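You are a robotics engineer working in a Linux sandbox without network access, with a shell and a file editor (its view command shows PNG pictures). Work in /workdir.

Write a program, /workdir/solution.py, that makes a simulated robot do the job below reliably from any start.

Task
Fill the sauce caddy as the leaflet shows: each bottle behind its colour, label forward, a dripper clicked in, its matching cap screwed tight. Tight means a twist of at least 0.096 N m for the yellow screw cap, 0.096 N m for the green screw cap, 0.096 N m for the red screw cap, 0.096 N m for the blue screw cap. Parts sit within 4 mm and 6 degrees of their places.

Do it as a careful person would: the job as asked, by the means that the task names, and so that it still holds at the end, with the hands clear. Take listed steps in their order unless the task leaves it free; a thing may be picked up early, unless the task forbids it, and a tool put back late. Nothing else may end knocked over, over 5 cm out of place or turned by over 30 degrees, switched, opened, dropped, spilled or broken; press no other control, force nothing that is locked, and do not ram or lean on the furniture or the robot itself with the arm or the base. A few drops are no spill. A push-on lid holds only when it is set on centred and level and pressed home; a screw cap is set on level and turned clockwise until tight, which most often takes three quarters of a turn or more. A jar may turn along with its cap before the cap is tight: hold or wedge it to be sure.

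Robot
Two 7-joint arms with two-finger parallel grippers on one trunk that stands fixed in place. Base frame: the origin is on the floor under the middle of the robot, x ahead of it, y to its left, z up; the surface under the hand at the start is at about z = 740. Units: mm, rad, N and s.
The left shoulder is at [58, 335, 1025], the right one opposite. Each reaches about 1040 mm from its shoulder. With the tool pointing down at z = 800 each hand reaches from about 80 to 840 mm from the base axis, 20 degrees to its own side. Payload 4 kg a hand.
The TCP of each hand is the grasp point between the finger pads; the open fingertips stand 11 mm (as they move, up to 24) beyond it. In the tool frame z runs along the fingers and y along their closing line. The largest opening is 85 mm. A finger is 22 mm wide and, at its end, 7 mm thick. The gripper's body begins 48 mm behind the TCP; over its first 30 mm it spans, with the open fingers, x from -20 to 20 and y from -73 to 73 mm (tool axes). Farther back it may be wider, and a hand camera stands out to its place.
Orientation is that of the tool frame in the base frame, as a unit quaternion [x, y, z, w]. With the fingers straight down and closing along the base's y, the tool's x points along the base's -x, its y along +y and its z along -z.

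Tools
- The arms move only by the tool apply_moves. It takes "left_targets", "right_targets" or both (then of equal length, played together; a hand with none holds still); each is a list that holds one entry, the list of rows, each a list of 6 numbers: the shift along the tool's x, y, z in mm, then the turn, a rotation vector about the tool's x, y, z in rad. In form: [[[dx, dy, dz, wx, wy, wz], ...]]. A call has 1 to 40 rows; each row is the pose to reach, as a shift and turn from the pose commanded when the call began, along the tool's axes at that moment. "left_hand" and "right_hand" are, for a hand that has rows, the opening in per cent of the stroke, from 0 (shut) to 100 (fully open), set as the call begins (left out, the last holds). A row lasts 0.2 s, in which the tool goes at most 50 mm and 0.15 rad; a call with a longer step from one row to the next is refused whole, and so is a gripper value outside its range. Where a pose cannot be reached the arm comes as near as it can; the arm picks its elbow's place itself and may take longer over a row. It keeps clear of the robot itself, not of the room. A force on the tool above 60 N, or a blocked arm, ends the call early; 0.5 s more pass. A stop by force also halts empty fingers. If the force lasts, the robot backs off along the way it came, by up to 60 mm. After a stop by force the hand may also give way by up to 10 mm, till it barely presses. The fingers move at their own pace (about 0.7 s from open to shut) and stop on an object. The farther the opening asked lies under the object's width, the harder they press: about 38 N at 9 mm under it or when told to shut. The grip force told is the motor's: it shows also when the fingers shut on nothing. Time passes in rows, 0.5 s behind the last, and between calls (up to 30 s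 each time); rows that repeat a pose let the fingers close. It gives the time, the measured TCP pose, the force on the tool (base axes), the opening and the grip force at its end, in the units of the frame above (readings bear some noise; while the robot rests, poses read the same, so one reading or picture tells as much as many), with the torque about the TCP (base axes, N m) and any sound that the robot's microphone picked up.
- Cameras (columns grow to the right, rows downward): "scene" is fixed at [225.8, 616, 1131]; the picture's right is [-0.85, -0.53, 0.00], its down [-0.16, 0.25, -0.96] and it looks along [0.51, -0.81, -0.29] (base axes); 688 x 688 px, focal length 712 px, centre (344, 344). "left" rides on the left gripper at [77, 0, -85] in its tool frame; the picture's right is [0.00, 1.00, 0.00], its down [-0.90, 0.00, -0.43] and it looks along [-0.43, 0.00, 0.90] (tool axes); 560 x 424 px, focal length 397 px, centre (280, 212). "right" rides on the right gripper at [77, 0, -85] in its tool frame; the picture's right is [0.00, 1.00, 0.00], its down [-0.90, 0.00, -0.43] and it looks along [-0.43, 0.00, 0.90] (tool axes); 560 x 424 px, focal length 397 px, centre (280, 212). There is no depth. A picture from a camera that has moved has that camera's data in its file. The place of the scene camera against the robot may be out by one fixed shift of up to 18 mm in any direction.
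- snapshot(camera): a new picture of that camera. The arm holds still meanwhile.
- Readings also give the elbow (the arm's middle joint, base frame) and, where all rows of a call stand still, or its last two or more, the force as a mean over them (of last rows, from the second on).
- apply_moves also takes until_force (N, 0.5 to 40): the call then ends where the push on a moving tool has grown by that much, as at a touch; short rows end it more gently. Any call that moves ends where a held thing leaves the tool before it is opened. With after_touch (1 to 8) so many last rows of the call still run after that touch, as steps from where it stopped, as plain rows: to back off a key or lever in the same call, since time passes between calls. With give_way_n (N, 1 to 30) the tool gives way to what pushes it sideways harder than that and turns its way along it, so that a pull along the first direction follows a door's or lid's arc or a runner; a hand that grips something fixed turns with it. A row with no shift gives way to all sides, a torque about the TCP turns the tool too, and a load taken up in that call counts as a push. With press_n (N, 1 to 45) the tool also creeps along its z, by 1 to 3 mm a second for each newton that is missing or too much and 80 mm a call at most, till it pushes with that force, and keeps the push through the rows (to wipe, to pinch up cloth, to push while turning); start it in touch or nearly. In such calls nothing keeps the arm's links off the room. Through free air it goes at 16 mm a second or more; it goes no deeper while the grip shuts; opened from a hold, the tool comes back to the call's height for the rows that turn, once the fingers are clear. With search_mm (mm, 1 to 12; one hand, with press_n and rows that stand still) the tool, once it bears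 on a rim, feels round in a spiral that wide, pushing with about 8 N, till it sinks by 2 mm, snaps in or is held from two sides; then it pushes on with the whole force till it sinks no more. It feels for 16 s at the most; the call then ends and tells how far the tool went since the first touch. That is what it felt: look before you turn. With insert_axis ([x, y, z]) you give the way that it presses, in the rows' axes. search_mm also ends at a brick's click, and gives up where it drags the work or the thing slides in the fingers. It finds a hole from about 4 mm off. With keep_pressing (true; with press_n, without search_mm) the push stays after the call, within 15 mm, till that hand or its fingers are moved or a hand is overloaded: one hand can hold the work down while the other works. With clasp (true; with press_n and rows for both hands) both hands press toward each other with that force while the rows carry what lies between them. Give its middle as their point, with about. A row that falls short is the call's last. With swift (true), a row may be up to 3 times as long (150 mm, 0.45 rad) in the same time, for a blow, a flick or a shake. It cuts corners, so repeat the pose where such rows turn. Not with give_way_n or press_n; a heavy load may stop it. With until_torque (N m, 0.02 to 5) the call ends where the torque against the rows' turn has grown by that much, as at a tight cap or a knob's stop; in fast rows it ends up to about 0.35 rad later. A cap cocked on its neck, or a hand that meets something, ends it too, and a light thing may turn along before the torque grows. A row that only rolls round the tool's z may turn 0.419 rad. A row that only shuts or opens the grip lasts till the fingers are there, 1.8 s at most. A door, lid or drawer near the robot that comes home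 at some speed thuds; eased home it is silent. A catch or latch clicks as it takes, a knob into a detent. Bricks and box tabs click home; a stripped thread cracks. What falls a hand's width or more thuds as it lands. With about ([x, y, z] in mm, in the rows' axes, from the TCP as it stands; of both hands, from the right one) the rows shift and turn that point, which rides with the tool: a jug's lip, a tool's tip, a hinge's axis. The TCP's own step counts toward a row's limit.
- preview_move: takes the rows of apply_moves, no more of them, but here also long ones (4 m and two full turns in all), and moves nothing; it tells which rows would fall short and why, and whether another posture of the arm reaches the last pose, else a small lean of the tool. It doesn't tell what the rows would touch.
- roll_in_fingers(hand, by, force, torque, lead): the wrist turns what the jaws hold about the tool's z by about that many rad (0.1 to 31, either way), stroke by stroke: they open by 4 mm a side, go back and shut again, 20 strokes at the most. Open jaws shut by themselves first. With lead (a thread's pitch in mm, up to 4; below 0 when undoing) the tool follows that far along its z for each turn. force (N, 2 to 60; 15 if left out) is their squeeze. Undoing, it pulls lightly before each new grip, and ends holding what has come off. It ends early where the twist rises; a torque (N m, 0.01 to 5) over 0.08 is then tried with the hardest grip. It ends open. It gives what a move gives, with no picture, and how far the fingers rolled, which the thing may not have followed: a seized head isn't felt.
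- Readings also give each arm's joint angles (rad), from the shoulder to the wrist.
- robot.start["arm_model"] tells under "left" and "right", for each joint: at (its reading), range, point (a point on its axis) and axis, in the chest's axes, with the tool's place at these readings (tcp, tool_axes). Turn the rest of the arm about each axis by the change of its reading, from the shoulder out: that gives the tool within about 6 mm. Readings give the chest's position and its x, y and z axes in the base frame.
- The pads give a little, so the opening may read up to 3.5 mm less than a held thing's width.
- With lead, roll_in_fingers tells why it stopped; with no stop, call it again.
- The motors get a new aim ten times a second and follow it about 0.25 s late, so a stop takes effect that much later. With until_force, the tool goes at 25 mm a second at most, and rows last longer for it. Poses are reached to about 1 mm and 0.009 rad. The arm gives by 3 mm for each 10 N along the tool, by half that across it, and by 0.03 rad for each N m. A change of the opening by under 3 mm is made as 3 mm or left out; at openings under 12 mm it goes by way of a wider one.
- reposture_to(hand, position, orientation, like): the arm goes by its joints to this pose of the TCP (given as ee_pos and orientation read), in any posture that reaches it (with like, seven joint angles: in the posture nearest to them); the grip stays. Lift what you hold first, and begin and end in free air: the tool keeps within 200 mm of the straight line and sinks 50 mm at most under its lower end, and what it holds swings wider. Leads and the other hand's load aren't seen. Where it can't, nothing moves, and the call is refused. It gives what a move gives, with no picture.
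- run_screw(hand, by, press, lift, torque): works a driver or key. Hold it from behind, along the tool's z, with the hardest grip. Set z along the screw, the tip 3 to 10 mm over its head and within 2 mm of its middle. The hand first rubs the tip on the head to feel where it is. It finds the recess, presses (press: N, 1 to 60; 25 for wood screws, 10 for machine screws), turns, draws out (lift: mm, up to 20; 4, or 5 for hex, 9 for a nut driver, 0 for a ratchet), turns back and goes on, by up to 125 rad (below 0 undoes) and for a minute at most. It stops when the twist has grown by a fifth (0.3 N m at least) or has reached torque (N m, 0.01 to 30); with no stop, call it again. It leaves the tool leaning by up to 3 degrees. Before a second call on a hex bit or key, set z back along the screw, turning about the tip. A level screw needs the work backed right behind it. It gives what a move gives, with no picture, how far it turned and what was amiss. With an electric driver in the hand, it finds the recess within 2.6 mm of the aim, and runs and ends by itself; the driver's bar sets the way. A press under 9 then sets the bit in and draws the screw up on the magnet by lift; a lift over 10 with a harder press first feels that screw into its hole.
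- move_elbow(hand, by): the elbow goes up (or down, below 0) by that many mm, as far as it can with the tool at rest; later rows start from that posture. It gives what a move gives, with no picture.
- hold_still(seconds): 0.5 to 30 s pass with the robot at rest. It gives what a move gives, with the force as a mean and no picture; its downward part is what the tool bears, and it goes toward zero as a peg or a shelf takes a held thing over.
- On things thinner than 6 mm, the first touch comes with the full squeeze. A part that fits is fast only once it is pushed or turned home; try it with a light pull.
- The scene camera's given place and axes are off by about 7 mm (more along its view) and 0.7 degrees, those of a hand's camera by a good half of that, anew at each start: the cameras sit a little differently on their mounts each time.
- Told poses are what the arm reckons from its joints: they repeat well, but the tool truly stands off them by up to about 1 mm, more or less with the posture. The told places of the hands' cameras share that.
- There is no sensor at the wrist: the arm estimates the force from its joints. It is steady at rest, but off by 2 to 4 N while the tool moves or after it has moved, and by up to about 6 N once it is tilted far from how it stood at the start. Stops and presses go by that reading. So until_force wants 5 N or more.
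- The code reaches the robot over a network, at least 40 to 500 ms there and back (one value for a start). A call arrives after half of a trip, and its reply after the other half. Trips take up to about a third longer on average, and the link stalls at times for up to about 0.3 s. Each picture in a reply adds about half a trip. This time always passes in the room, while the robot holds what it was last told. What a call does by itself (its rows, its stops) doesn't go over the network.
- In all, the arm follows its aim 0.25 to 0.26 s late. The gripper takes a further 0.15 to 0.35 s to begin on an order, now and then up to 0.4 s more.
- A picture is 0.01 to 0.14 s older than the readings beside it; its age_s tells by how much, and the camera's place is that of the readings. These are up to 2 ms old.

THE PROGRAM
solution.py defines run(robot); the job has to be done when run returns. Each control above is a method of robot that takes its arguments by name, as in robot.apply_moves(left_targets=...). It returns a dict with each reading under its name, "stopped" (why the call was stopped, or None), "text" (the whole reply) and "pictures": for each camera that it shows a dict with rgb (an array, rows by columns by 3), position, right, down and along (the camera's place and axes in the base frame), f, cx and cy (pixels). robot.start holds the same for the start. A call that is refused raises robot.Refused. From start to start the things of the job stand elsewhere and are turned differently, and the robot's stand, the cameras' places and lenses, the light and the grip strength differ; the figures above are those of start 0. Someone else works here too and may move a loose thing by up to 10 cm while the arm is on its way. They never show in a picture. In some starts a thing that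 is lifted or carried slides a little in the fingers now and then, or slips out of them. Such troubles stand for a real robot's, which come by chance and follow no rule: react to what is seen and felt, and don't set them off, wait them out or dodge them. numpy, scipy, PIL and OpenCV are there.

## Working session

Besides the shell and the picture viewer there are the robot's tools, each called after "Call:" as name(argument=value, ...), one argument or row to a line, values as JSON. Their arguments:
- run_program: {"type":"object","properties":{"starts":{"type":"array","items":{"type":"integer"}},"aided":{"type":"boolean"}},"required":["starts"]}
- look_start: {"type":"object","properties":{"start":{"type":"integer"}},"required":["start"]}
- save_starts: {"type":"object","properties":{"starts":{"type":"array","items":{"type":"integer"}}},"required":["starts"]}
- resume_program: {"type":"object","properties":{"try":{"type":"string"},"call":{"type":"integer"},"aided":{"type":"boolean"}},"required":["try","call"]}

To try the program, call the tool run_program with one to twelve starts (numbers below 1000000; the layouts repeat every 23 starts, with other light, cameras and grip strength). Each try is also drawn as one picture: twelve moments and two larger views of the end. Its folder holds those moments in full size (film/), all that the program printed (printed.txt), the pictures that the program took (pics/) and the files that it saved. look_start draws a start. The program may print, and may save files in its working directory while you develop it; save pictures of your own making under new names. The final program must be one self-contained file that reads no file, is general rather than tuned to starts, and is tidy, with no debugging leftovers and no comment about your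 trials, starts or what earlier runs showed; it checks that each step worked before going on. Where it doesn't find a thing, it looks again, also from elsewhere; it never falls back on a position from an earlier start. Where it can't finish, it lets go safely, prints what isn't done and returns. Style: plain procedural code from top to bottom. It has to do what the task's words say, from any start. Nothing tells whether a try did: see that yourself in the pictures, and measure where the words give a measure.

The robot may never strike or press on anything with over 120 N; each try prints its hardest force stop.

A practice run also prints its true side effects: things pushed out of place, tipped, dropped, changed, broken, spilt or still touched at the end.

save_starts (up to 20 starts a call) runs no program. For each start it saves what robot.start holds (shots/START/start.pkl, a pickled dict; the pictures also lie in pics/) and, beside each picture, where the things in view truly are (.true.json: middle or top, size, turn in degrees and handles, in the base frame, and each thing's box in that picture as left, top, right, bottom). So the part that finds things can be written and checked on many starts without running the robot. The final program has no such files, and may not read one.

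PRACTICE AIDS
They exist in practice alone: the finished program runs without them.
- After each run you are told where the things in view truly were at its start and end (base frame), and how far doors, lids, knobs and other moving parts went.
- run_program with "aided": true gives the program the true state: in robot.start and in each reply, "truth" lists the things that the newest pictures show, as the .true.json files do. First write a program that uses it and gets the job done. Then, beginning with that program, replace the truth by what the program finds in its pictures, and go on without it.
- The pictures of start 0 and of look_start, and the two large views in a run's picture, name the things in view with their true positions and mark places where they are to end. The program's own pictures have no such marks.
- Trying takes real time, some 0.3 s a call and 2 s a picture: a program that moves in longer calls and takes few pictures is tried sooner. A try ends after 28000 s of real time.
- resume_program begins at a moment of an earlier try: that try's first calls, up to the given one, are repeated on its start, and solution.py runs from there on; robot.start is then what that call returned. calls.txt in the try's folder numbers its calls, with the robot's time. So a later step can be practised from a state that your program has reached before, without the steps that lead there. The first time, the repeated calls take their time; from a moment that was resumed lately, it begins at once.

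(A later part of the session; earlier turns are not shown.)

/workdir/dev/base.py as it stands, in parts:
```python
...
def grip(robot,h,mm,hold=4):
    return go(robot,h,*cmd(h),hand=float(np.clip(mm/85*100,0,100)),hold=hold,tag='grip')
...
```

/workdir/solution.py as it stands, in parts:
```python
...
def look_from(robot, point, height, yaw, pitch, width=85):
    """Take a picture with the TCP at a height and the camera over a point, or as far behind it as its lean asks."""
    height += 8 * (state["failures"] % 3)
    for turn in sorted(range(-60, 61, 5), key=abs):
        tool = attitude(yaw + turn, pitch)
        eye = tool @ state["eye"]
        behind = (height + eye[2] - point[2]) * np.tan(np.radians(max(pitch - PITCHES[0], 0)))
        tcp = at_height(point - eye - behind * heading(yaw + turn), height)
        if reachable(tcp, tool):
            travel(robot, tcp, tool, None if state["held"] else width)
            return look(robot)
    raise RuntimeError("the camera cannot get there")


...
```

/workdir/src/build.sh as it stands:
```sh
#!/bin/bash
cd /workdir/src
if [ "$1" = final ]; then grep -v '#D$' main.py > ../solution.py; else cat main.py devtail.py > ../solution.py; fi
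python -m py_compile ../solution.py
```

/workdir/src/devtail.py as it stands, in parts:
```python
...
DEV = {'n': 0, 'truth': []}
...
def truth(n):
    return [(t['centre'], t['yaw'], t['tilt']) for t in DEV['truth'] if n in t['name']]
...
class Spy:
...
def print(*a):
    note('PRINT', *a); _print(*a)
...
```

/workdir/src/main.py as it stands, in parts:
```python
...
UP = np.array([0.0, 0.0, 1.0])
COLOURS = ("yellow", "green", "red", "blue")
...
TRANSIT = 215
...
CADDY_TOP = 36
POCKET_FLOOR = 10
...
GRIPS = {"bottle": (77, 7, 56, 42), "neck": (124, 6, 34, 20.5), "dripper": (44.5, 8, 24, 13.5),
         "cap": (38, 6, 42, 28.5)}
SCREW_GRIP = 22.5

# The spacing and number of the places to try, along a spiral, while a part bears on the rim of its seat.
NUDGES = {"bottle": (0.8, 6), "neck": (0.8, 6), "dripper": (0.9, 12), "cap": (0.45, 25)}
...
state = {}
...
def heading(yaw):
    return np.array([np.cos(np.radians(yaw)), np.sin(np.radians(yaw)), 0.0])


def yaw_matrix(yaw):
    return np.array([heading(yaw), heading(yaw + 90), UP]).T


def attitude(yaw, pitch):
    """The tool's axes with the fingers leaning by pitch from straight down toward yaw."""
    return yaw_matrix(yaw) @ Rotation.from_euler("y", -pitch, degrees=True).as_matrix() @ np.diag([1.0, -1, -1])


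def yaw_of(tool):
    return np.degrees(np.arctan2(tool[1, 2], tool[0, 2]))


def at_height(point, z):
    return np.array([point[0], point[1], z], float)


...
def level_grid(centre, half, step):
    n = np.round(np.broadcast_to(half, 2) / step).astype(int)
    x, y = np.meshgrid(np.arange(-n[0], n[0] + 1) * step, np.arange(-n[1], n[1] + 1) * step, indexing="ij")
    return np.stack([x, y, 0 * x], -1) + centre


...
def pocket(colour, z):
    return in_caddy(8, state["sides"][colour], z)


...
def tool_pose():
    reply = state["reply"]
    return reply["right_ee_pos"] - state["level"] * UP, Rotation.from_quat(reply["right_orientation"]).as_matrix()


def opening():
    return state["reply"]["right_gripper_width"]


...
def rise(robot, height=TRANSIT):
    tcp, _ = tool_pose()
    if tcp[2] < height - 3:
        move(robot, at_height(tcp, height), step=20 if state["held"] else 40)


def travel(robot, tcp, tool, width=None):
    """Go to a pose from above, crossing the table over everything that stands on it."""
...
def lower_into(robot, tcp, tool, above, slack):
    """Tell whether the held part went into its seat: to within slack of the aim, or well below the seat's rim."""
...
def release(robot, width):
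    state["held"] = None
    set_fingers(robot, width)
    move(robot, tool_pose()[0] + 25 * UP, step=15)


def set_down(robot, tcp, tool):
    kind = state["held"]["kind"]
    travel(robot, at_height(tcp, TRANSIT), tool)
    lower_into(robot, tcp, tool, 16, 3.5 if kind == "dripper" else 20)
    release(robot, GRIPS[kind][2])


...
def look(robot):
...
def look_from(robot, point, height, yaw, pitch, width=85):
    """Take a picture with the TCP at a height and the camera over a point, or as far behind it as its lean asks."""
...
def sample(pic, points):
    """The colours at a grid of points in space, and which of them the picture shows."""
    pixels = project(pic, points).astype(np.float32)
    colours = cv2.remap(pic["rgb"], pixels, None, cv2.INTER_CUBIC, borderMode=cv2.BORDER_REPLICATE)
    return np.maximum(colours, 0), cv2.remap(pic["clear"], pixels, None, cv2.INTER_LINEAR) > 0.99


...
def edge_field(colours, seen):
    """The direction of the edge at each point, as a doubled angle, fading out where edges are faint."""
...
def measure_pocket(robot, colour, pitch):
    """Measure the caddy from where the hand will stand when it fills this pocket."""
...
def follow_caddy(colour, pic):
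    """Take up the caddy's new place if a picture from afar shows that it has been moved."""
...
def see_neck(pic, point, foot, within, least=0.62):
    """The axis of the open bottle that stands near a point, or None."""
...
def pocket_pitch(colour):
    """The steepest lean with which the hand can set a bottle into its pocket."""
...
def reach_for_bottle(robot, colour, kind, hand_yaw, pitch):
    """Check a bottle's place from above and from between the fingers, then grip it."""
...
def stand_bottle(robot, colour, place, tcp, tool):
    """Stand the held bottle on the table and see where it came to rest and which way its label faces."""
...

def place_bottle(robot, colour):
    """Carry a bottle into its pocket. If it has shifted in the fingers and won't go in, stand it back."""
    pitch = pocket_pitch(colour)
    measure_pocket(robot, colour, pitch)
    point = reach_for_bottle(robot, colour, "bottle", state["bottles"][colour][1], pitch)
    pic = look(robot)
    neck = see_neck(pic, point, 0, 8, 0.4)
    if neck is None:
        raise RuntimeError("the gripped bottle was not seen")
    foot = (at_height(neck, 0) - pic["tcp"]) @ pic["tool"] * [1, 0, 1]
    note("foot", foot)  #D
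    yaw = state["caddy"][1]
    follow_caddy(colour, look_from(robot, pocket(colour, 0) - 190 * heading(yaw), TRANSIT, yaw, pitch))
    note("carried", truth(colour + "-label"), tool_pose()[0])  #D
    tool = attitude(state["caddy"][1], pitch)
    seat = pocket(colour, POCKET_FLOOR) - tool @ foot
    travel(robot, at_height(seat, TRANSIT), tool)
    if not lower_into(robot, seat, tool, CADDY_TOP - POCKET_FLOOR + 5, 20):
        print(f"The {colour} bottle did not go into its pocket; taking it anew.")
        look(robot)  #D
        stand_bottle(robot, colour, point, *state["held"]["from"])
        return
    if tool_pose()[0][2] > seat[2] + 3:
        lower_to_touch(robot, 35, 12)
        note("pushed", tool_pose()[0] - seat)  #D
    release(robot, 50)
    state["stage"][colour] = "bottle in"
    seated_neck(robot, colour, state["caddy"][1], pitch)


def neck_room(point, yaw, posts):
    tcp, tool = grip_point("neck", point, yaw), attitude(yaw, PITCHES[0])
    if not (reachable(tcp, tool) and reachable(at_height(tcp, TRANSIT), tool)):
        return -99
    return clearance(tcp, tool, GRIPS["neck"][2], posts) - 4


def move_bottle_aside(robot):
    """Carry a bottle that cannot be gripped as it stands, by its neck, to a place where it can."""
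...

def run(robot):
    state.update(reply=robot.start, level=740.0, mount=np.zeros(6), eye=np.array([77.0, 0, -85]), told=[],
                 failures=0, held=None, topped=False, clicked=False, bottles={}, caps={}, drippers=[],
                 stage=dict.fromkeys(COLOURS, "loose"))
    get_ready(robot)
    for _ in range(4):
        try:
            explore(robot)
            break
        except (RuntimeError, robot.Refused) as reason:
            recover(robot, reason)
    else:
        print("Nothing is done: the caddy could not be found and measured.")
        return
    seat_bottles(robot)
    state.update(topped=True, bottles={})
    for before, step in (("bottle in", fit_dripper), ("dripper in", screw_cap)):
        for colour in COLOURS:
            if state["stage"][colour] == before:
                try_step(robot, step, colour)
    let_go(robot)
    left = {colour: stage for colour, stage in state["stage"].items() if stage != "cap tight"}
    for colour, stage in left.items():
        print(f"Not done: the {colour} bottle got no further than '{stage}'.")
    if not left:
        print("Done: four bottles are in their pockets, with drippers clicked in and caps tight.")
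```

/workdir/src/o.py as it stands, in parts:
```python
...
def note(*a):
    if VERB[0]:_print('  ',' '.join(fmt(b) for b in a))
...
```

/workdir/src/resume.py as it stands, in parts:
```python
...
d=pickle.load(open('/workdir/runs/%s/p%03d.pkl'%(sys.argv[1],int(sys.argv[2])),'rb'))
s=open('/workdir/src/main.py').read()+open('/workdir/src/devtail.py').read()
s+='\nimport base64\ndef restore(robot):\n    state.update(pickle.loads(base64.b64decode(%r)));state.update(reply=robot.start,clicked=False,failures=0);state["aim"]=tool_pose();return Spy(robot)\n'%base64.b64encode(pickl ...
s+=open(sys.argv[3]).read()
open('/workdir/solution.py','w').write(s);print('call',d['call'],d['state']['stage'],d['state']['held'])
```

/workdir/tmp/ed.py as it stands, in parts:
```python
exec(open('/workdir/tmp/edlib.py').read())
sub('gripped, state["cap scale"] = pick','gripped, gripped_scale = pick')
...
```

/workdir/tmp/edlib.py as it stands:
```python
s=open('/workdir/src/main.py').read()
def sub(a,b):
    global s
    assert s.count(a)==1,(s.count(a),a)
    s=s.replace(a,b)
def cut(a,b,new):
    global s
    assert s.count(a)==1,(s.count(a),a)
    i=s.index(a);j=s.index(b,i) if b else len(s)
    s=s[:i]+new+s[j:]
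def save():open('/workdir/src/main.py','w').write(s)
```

View /workdir/tmp/a.png

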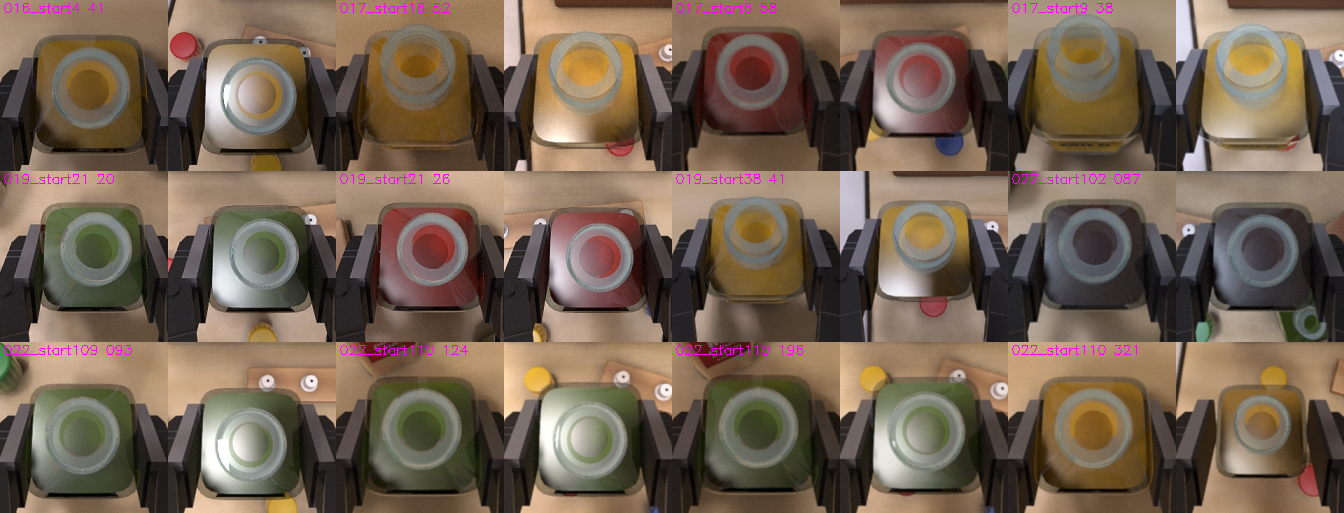

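```bash
cd /workdir; python - <<'E'
exec(open('/workdir/tmp/edlib.py').read())
cut('def place_bottle(robot, colour):','    if tool_pose()[0][2] > seat[2] + 3:','''def neck_edges(pic, neck, drop, half):
    """The edges round the held bottle's neck, on a level grid that turns with the hand and lies lower by drop."""
    grid = level_grid(-drop * UP, half, 0.4) @ yaw_matrix(yaw_of(pic["tool"])).T
    return np.dstack(edge_field(*sample(pic, grid + pic["tcp"] + pic["tool"] @ neck)))


def bottle_sag(gripped, carried, neck):
    """How far the held bottle has slid down between two pictures, given its neck in the tool frame."""
    before, drops = neck_edges(gripped, neck, 0, 12), np.arange(0, 40, 2)
    fits = [cv2.matchTemplate(neck_edges(carried, neck, drop, 20), before, cv2.TM_CCORR_NORMED).max() for drop in drops]
    note("sag", drops[np.argmax(fits)], max(fits), truth("-label"))  #D
    return drops[np.argmax(fits)]


def carry_to_pocket(robot, colour, point, pitch):
    """Carry the bottle gripped at a point into its pocket; tell whether it kept its place in the hand and went in."""
    gripped = look(robot)
    ring = see_neck(gripped, point, 0, 8, 0.4)
    if ring is None:
        raise RuntimeError("the gripped bottle was not seen")
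    neck = (ring - gripped["tcp"]) @ gripped["tool"]
    foot = (at_height(ring, 0) - gripped["tcp"]) @ gripped["tool"] * [1, 0, 1]
    note("foot", foot)  #D
    rise(robot)
    if bottle_sag(gripped, look(robot), neck) > MOST_SAG:
        return False
    yaw = state["caddy"][1]
    carried = look_from(robot, pocket(colour, 0) - 190 * heading(yaw), TRANSIT, yaw, pitch)
    note("carried", truth(colour + "-label"), tool_pose()[0])  #D
    if bottle_sag(gripped, carried, neck) > MOST_SAG:
        return False
    follow_caddy(colour, carried)
    tool = attitude(state["caddy"][1], pitch)
    seat = pocket(colour, POCKET_FLOOR) - tool @ foot
    travel(robot, at_height(seat, TRANSIT), tool)
    if not lower_into(robot, seat, tool, CADDY_TOP - POCKET_FLOOR + 5, 20):
        look(robot)  #D
        return False
''')
sub('''        note("pushed", tool_pose()[0] - seat)  #D
''','''        note("pushed", tool_pose()[0] - seat)  #D
    return True


def place_bottle(robot, colour):
    """Put a bottle into its pocket. If it slides in the fingers or won't go in, stand it back for a new grip."""
    pitch = pocket_pitch(colour)
    measure_pocket(robot, colour, pitch)
    point = reach_for_bottle(robot, colour, "bottle", state["bottles"][colour][1], pitch)
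    if not carry_to_pocket(robot, colour, point, pitch):
        print(f"The {colour} bottle slid in the fingers or did not go into its pocket; taking it anew.")
        stand_bottle(robot, colour, point, *state["held"]["from"])
        return
''')
sub('SCREW_GRIP = 22.5\n','SCREW_GRIP = 22.5\nMOST_SAG = 11\n')
save()
E
grep -n "def set_down" -A8 src/main.py; grep -n "def bring_over" -A10 src/main.py; grep -n "def look(" -A12 src/main.py; grep -n "def get_ready" -A28 src/main.py
```

```text
342:def set_down(robot, tcp, tool):
343-    kind = state["held"]["kind"]
344-    travel(robot, at_height(tcp, TRANSIT), tool)
345-    lower_into(robot, tcp, tool, 16, 3.5 if kind == "dripper" else 20)
346-    release(robot, GRIPS[kind][2])
347-
348-
349-def let_go(robot):
350-    """Put what the hand holds back where it came from, or else straight down, and lift the open hand clear."""
985:def bring_over(robot, top, goal, tool):
986-    """Carry the held part's top to a goal and take a picture of how it sits in the fingers."""
987-    travel(robot, at_height(goal - tool @ top, TRANSIT), tool)
988-    settle(robot, goal - tool @ top, tool)
989-    pic = look(robot)
990-    note("carried", top, [(t["name"], t["centre"], t["tilt"]) for t in DEV["truth"] if t["centre"][2] > 878], pic["tcp"])  #D
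991-    return pic
992-
993-
994-def reach_for_top(robot, kind, colour, yaw, pitch):
995-    """Bring the open fingers round the dripper or cap that is on a bottle; gives its top, also in the tool frame."""
408:def look(robot):
409-    raw = robot.snapshot(camera="right")["pictures"]["right"]
410-    left, _, right = np.linalg.svd(np.array([raw["right"], raw["down"], raw["along"]], float).T)
411-    pic = {"rgb": np.asarray(raw["rgb"], np.float32), "position": np.array(raw["position"], float),
412-           "axes": left @ right, "f": raw["f"], "centre": np.array([raw["cx"], raw["cy"]]) - 0.5, "opening": opening()}
413-    tcp, tool = tool_pose()
414-    state["told"].append(tool.T @ np.c_[pic["axes"], pic["position"] - state["level"] * UP - tcp])
415-    place_hand(pic)
416-    keep(pic)  #D
417-    return pic
418-
419-
420-def look_from(robot, point, height, yaw, pitch, width=85):
371:def get_ready(robot):
372-    """Park the left hand and roll the right one so that its camera comes out on top."""
373-    start = (robot.start["left_ee_pos"] * np.ones(3), Rotation.from_quat(robot.start["left_orientation"]).as_matrix())
374-    robot.apply_moves(left_targets=rows_from(*start, line(start, (np.array([300, 330, 1200]), start[1]), 40)))
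375-    for _ in range(2):
376-        rows = [[0, 0, 0, 0, 0, np.pi / 8 * i] for i in range(1, 5)]
377-        state["reply"] = robot.apply_moves(right_targets=[rows], right_hand=100)
378-    note(list(state["reply"]))  #D
379-
380-
381-# ---------------------------------------------------------------- pictures
382-
383-def camera(pic, mount=None):
384-    mount = state["mount"] if mount is None else mount
385-    position = pic["position"] + pic["axes"] @ mount[:3] - state["level"] * UP
386-    return position, pic["axes"] @ Rotation.from_rotvec(mount[3:]).as_matrix()
387-
388-
389-def project(pic, points, mount=None):
390-    position, axes = camera(pic, mount)
391-    q = (points - position) @ axes
392-    return q[..., :2] / np.maximum(q[..., 2:], 1.0) * pic["f"] + pic["centre"]
393-
394-
395-def place_hand(pic):
396-    """Work out the hand's pose from the camera's, and which pixels the fingers leave clear."""
397-    told = np.mean(state["told"], 0)
398-    pic["tool"] = pic["axes"] @ told[:, :3].T
399-    pic["tcp"] = pic["position"] - state["level"] * UP - pic["tool"] @ told[:, 3]
```

```bash
cd /workdir; python - <<'E'
exec(open('/workdir/tmp/edlib.py').read())
sub('MOST_SAG = 11\n','MOST_SAG = 8\n')
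cut('def set_down(robot, tcp, tool):','def let_go','''def set_down(robot, tcp, tool):
    """Stand the held part down by touch, which starts high for a bottle, as it may hang low in the fingers."""
    kind = state["held"]["kind"]
    above = 40 if kind == "bottle" else 16
    travel(robot, at_height(tcp, TRANSIT), tool)
    lower_into(robot, tcp, tool, above, 3.5 if kind == "dripper" else above + 4)
    release(robot, GRIPS[kind][2])


''')
save()
s=open('/workdir/src/main.py').read()+open('/workdir/src/devtail.py').read()
s+='''
def run(robot):
    state.update(reply=robot.start, level=740.0, mount=np.zeros(6), eye=np.array([77.0, 0, -85]), told=[],
                 failures=0, held=None, topped=False, clicked=False, bottles={}, caps={}, drippers=[],
                 stage=dict.fromkeys(COLOURS, "loose"), wood=np.zeros(3))
    robot=Spy(robot);state["aim"]=tool_pose()
    state["held"]={"kind":"bottle","from":tool_pose()}
    point=at_height(tool_pose()[0]+7*heading(yaw_of(tool_pose()[1])),0)
    gripped=look(robot);ring=see_neck(gripped,point,0,10,0.4);neck=(ring-gripped["tcp"])@gripped["tool"]
    print(truth("yellow-label"),tool_pose()[0],opening())
    rise(robot)
    print("sag",bottle_sag(gripped,look(robot),neck),truth("yellow-label"),tool_pose()[0],opening())
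    stand_bottle(robot,"yellow",point,*state["held"]["from"])
    print(state["bottles"],truth("yellow-label"))
'''
open('/workdir/solution.py','w').write(s)
E
```

```text
(no output)
```

Call:
resume_program(
  try="022_start110",
  call=280,
  aided=true,
)

```text
start 110: the program ran to its end; ended at 414 s after 16 calls; force stops 0; side effects: none; picture: runs/023_start110/film.png
truly, at the start (base frame, mm): sauce caddy middle [790.0, 21.0, 758.0], turned -86.0 degrees; yellow-label bottle middle [728.0, -277.0, 798.0], turned -55.0 degrees; green-label bottle middle [634.0, -207.0, 798.0], turned -113.0 degrees; red-label bottle middle [705.0, -210.0, 798.0], turned -88.0 degrees; blue-label bottle middle [606.0, -316.0, 798.0], turned -81.0 degrees; white dripper middle [682.0, 10.0, 760.0], turned -13.0 degrees; yellow screw cap middle [672.0, 103.0, 757.0], turned 35.0 degrees; white dripper middle [671.0, -36.0, 760.0], turned -13.0 degrees; green screw cap middle [590.0, -108.0, 757.0], turned 1.0 degrees; white dripper middle [660.0, -83.0, 760.0], turned -13.0 degrees; red screw cap middle [573.0, 58.0, 757.0], turned 21.0 degrees; white dripper middle [649.0, -130.0, 760.0], turned -13.0 degrees; blue screw cap middle [547.0, -35.0, 757.0], turned -19.0 degrees; dripper stand middle [665.0, -60.0, 748.0], turned -103.0 degrees
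truly, at the end (base frame, mm): sauce caddy middle [790.0, 21.0, 758.0], turned -86.0 degrees; yellow-label bottle middle [730.0, -270.0, 798.0], turned -91.0 degrees; green-label bottle middle [796.0, 56.0, 808.0], turned -86.0 degrees; red-label bottle middle [801.0, -12.0, 808.0], turned -86.0 degrees; blue-label bottle middle [805.0, -80.0, 808.0], turned -86.0 degrees; white dripper middle [682.0, 10.0, 760.0], turned -13.0 degrees; yellow screw cap middle [672.0, 103.0, 757.0], turned 35.0 degrees; white dripper middle [671.0, -36.0, 760.0], turned -13.0 degrees; green screw cap middle [590.0, -108.0, 757.0], turned 1.0 degrees; white dripper middle [660.0, -83.0, 760.0], turned -13.0 degrees; red screw cap middle [573.0, 58.0, 757.0], turned 21.0 degrees; white dripper middle [649.0, -130.0, 760.0], turned -13.0 degrees; blue screw cap middle [547.0, -35.0, 757.0], turned -19.0 degrees; dripper stand middle [665.0, -60.0, 748.0], turned -103.0 degrees; sauce caddy leaflet middle [988.0, -79.0, 873.0], turned -86.0 degrees
[([729.0, -270.0, 798.0], -90.0, 0)] [ 722.3 -270.4   78. ] 42.1
sag 24 [([731.0, -270.0, 913.0], -91.0, 0)] [ 723.  -269.8  215.4] 42.1
{'yellow': (array([ 729.15, -271.76,  109.  ]), -1.0337279012370288)} [([730.0, -270.0, 798.0], -91.0, 0)]
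```

```bash
cd /workdir; src/build.sh final; awk 'length>120' solution.py; grep -n "#D\|note(\|truth\|DEV" solution.py; python - <<'E'
exec(open('/workdir/tmp/edlib.py').read())
sub('''    pic = look(robot)
    note("carried", top, [(t["name"], t["centre"], t["tilt"]) for t in DEV["truth"] if t["centre"][2] > 878], pic["tcp"])  #D
    return pic
''','''    return look(robot)
''')
save()
E
src/build.sh final; python -m pyflakes solution.py 2>&1 | head; grep -n "def carry_to_pocket" -A48 solution.py
```

```text
python3.13: No module named pyflakes
823:def carry_to_pocket(robot, colour, point, pitch):
824-    """Carry the bottle gripped at a point into its pocket; tell whether it kept its place in the hand and went in."""
825-    gripped = look(robot)
826-    ring = see_neck(gripped, point, 0, 8, 0.4)
827-    if ring is None:
828-        raise RuntimeError("the gripped bottle was not seen")
829-    neck = (ring - gripped["tcp"]) @ gripped["tool"]
830-    foot = (at_height(ring, 0) - gripped["tcp"]) @ gripped["tool"] * [1, 0, 1]
831-    rise(robot)
832-    if bottle_sag(gripped, look(robot), neck) > MOST_SAG:
833-        return False
834-    yaw = state["caddy"][1]
835-    carried = look_from(robot, pocket(colour, 0) - 190 * heading(yaw), TRANSIT, yaw, pitch)
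836-    if bottle_sag(gripped, carried, neck) > MOST_SAG:
837-        return False
838-    follow_caddy(colour, carried)
839-    tool = attitude(state["caddy"][1], pitch)
840-    seat = pocket(colour, POCKET_FLOOR) - tool @ foot
841-    travel(robot, at_height(seat, TRANSIT), tool)
842-    if not lower_into(robot, seat, tool, CADDY_TOP - POCKET_FLOOR + 5, 20):
843-        return False
844-    if tool_pose()[0][2] > seat[2] + 3:
845-        lower_to_touch(robot, 35, 12)
846-    return True
847-
848-
849-def place_bottle(robot, colour):
850-    """Put a bottle into its pocket. If it slides in the fingers or won't go in, stand it back for a new grip."""
851-    pitch = pocket_pitch(colour)
852-    measure_pocket(robot, colour, pitch)
853-    point = reach_for_bottle(robot, colour, "bottle", state["bottles"][colour][1], pitch)
854-    if not carry_to_pocket(robot, colour, point, pitch):
855-        print(f"The {colour} bottle slid in the fingers or did not go into its pocket; taking it anew.")
856-        stand_bottle(robot, colour, point, *state["held"]["from"])
857-        return
858-    release(robot, 50)
859-    state["stage"][colour] = "bottle in"
860-    seated_neck(robot, colour, state["caddy"][1], pitch)
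861-
862-
863-def neck_room(point, yaw, posts):
864-    tcp, tool = grip_point("neck", point, yaw), attitude(yaw, PITCHES[0])
865-    if not (reachable(tcp, tool) and reachable(at_height(tcp, TRANSIT), tool)):
866-        return -99
867-    return clearance(tcp, tool, GRIPS["neck"][2], posts) - 4
868-
869-
870-def move_bottle_aside(robot):
871-    """Carry a bottle that cannot be gripped as it stands, by its neck, to a place where it can."""
```

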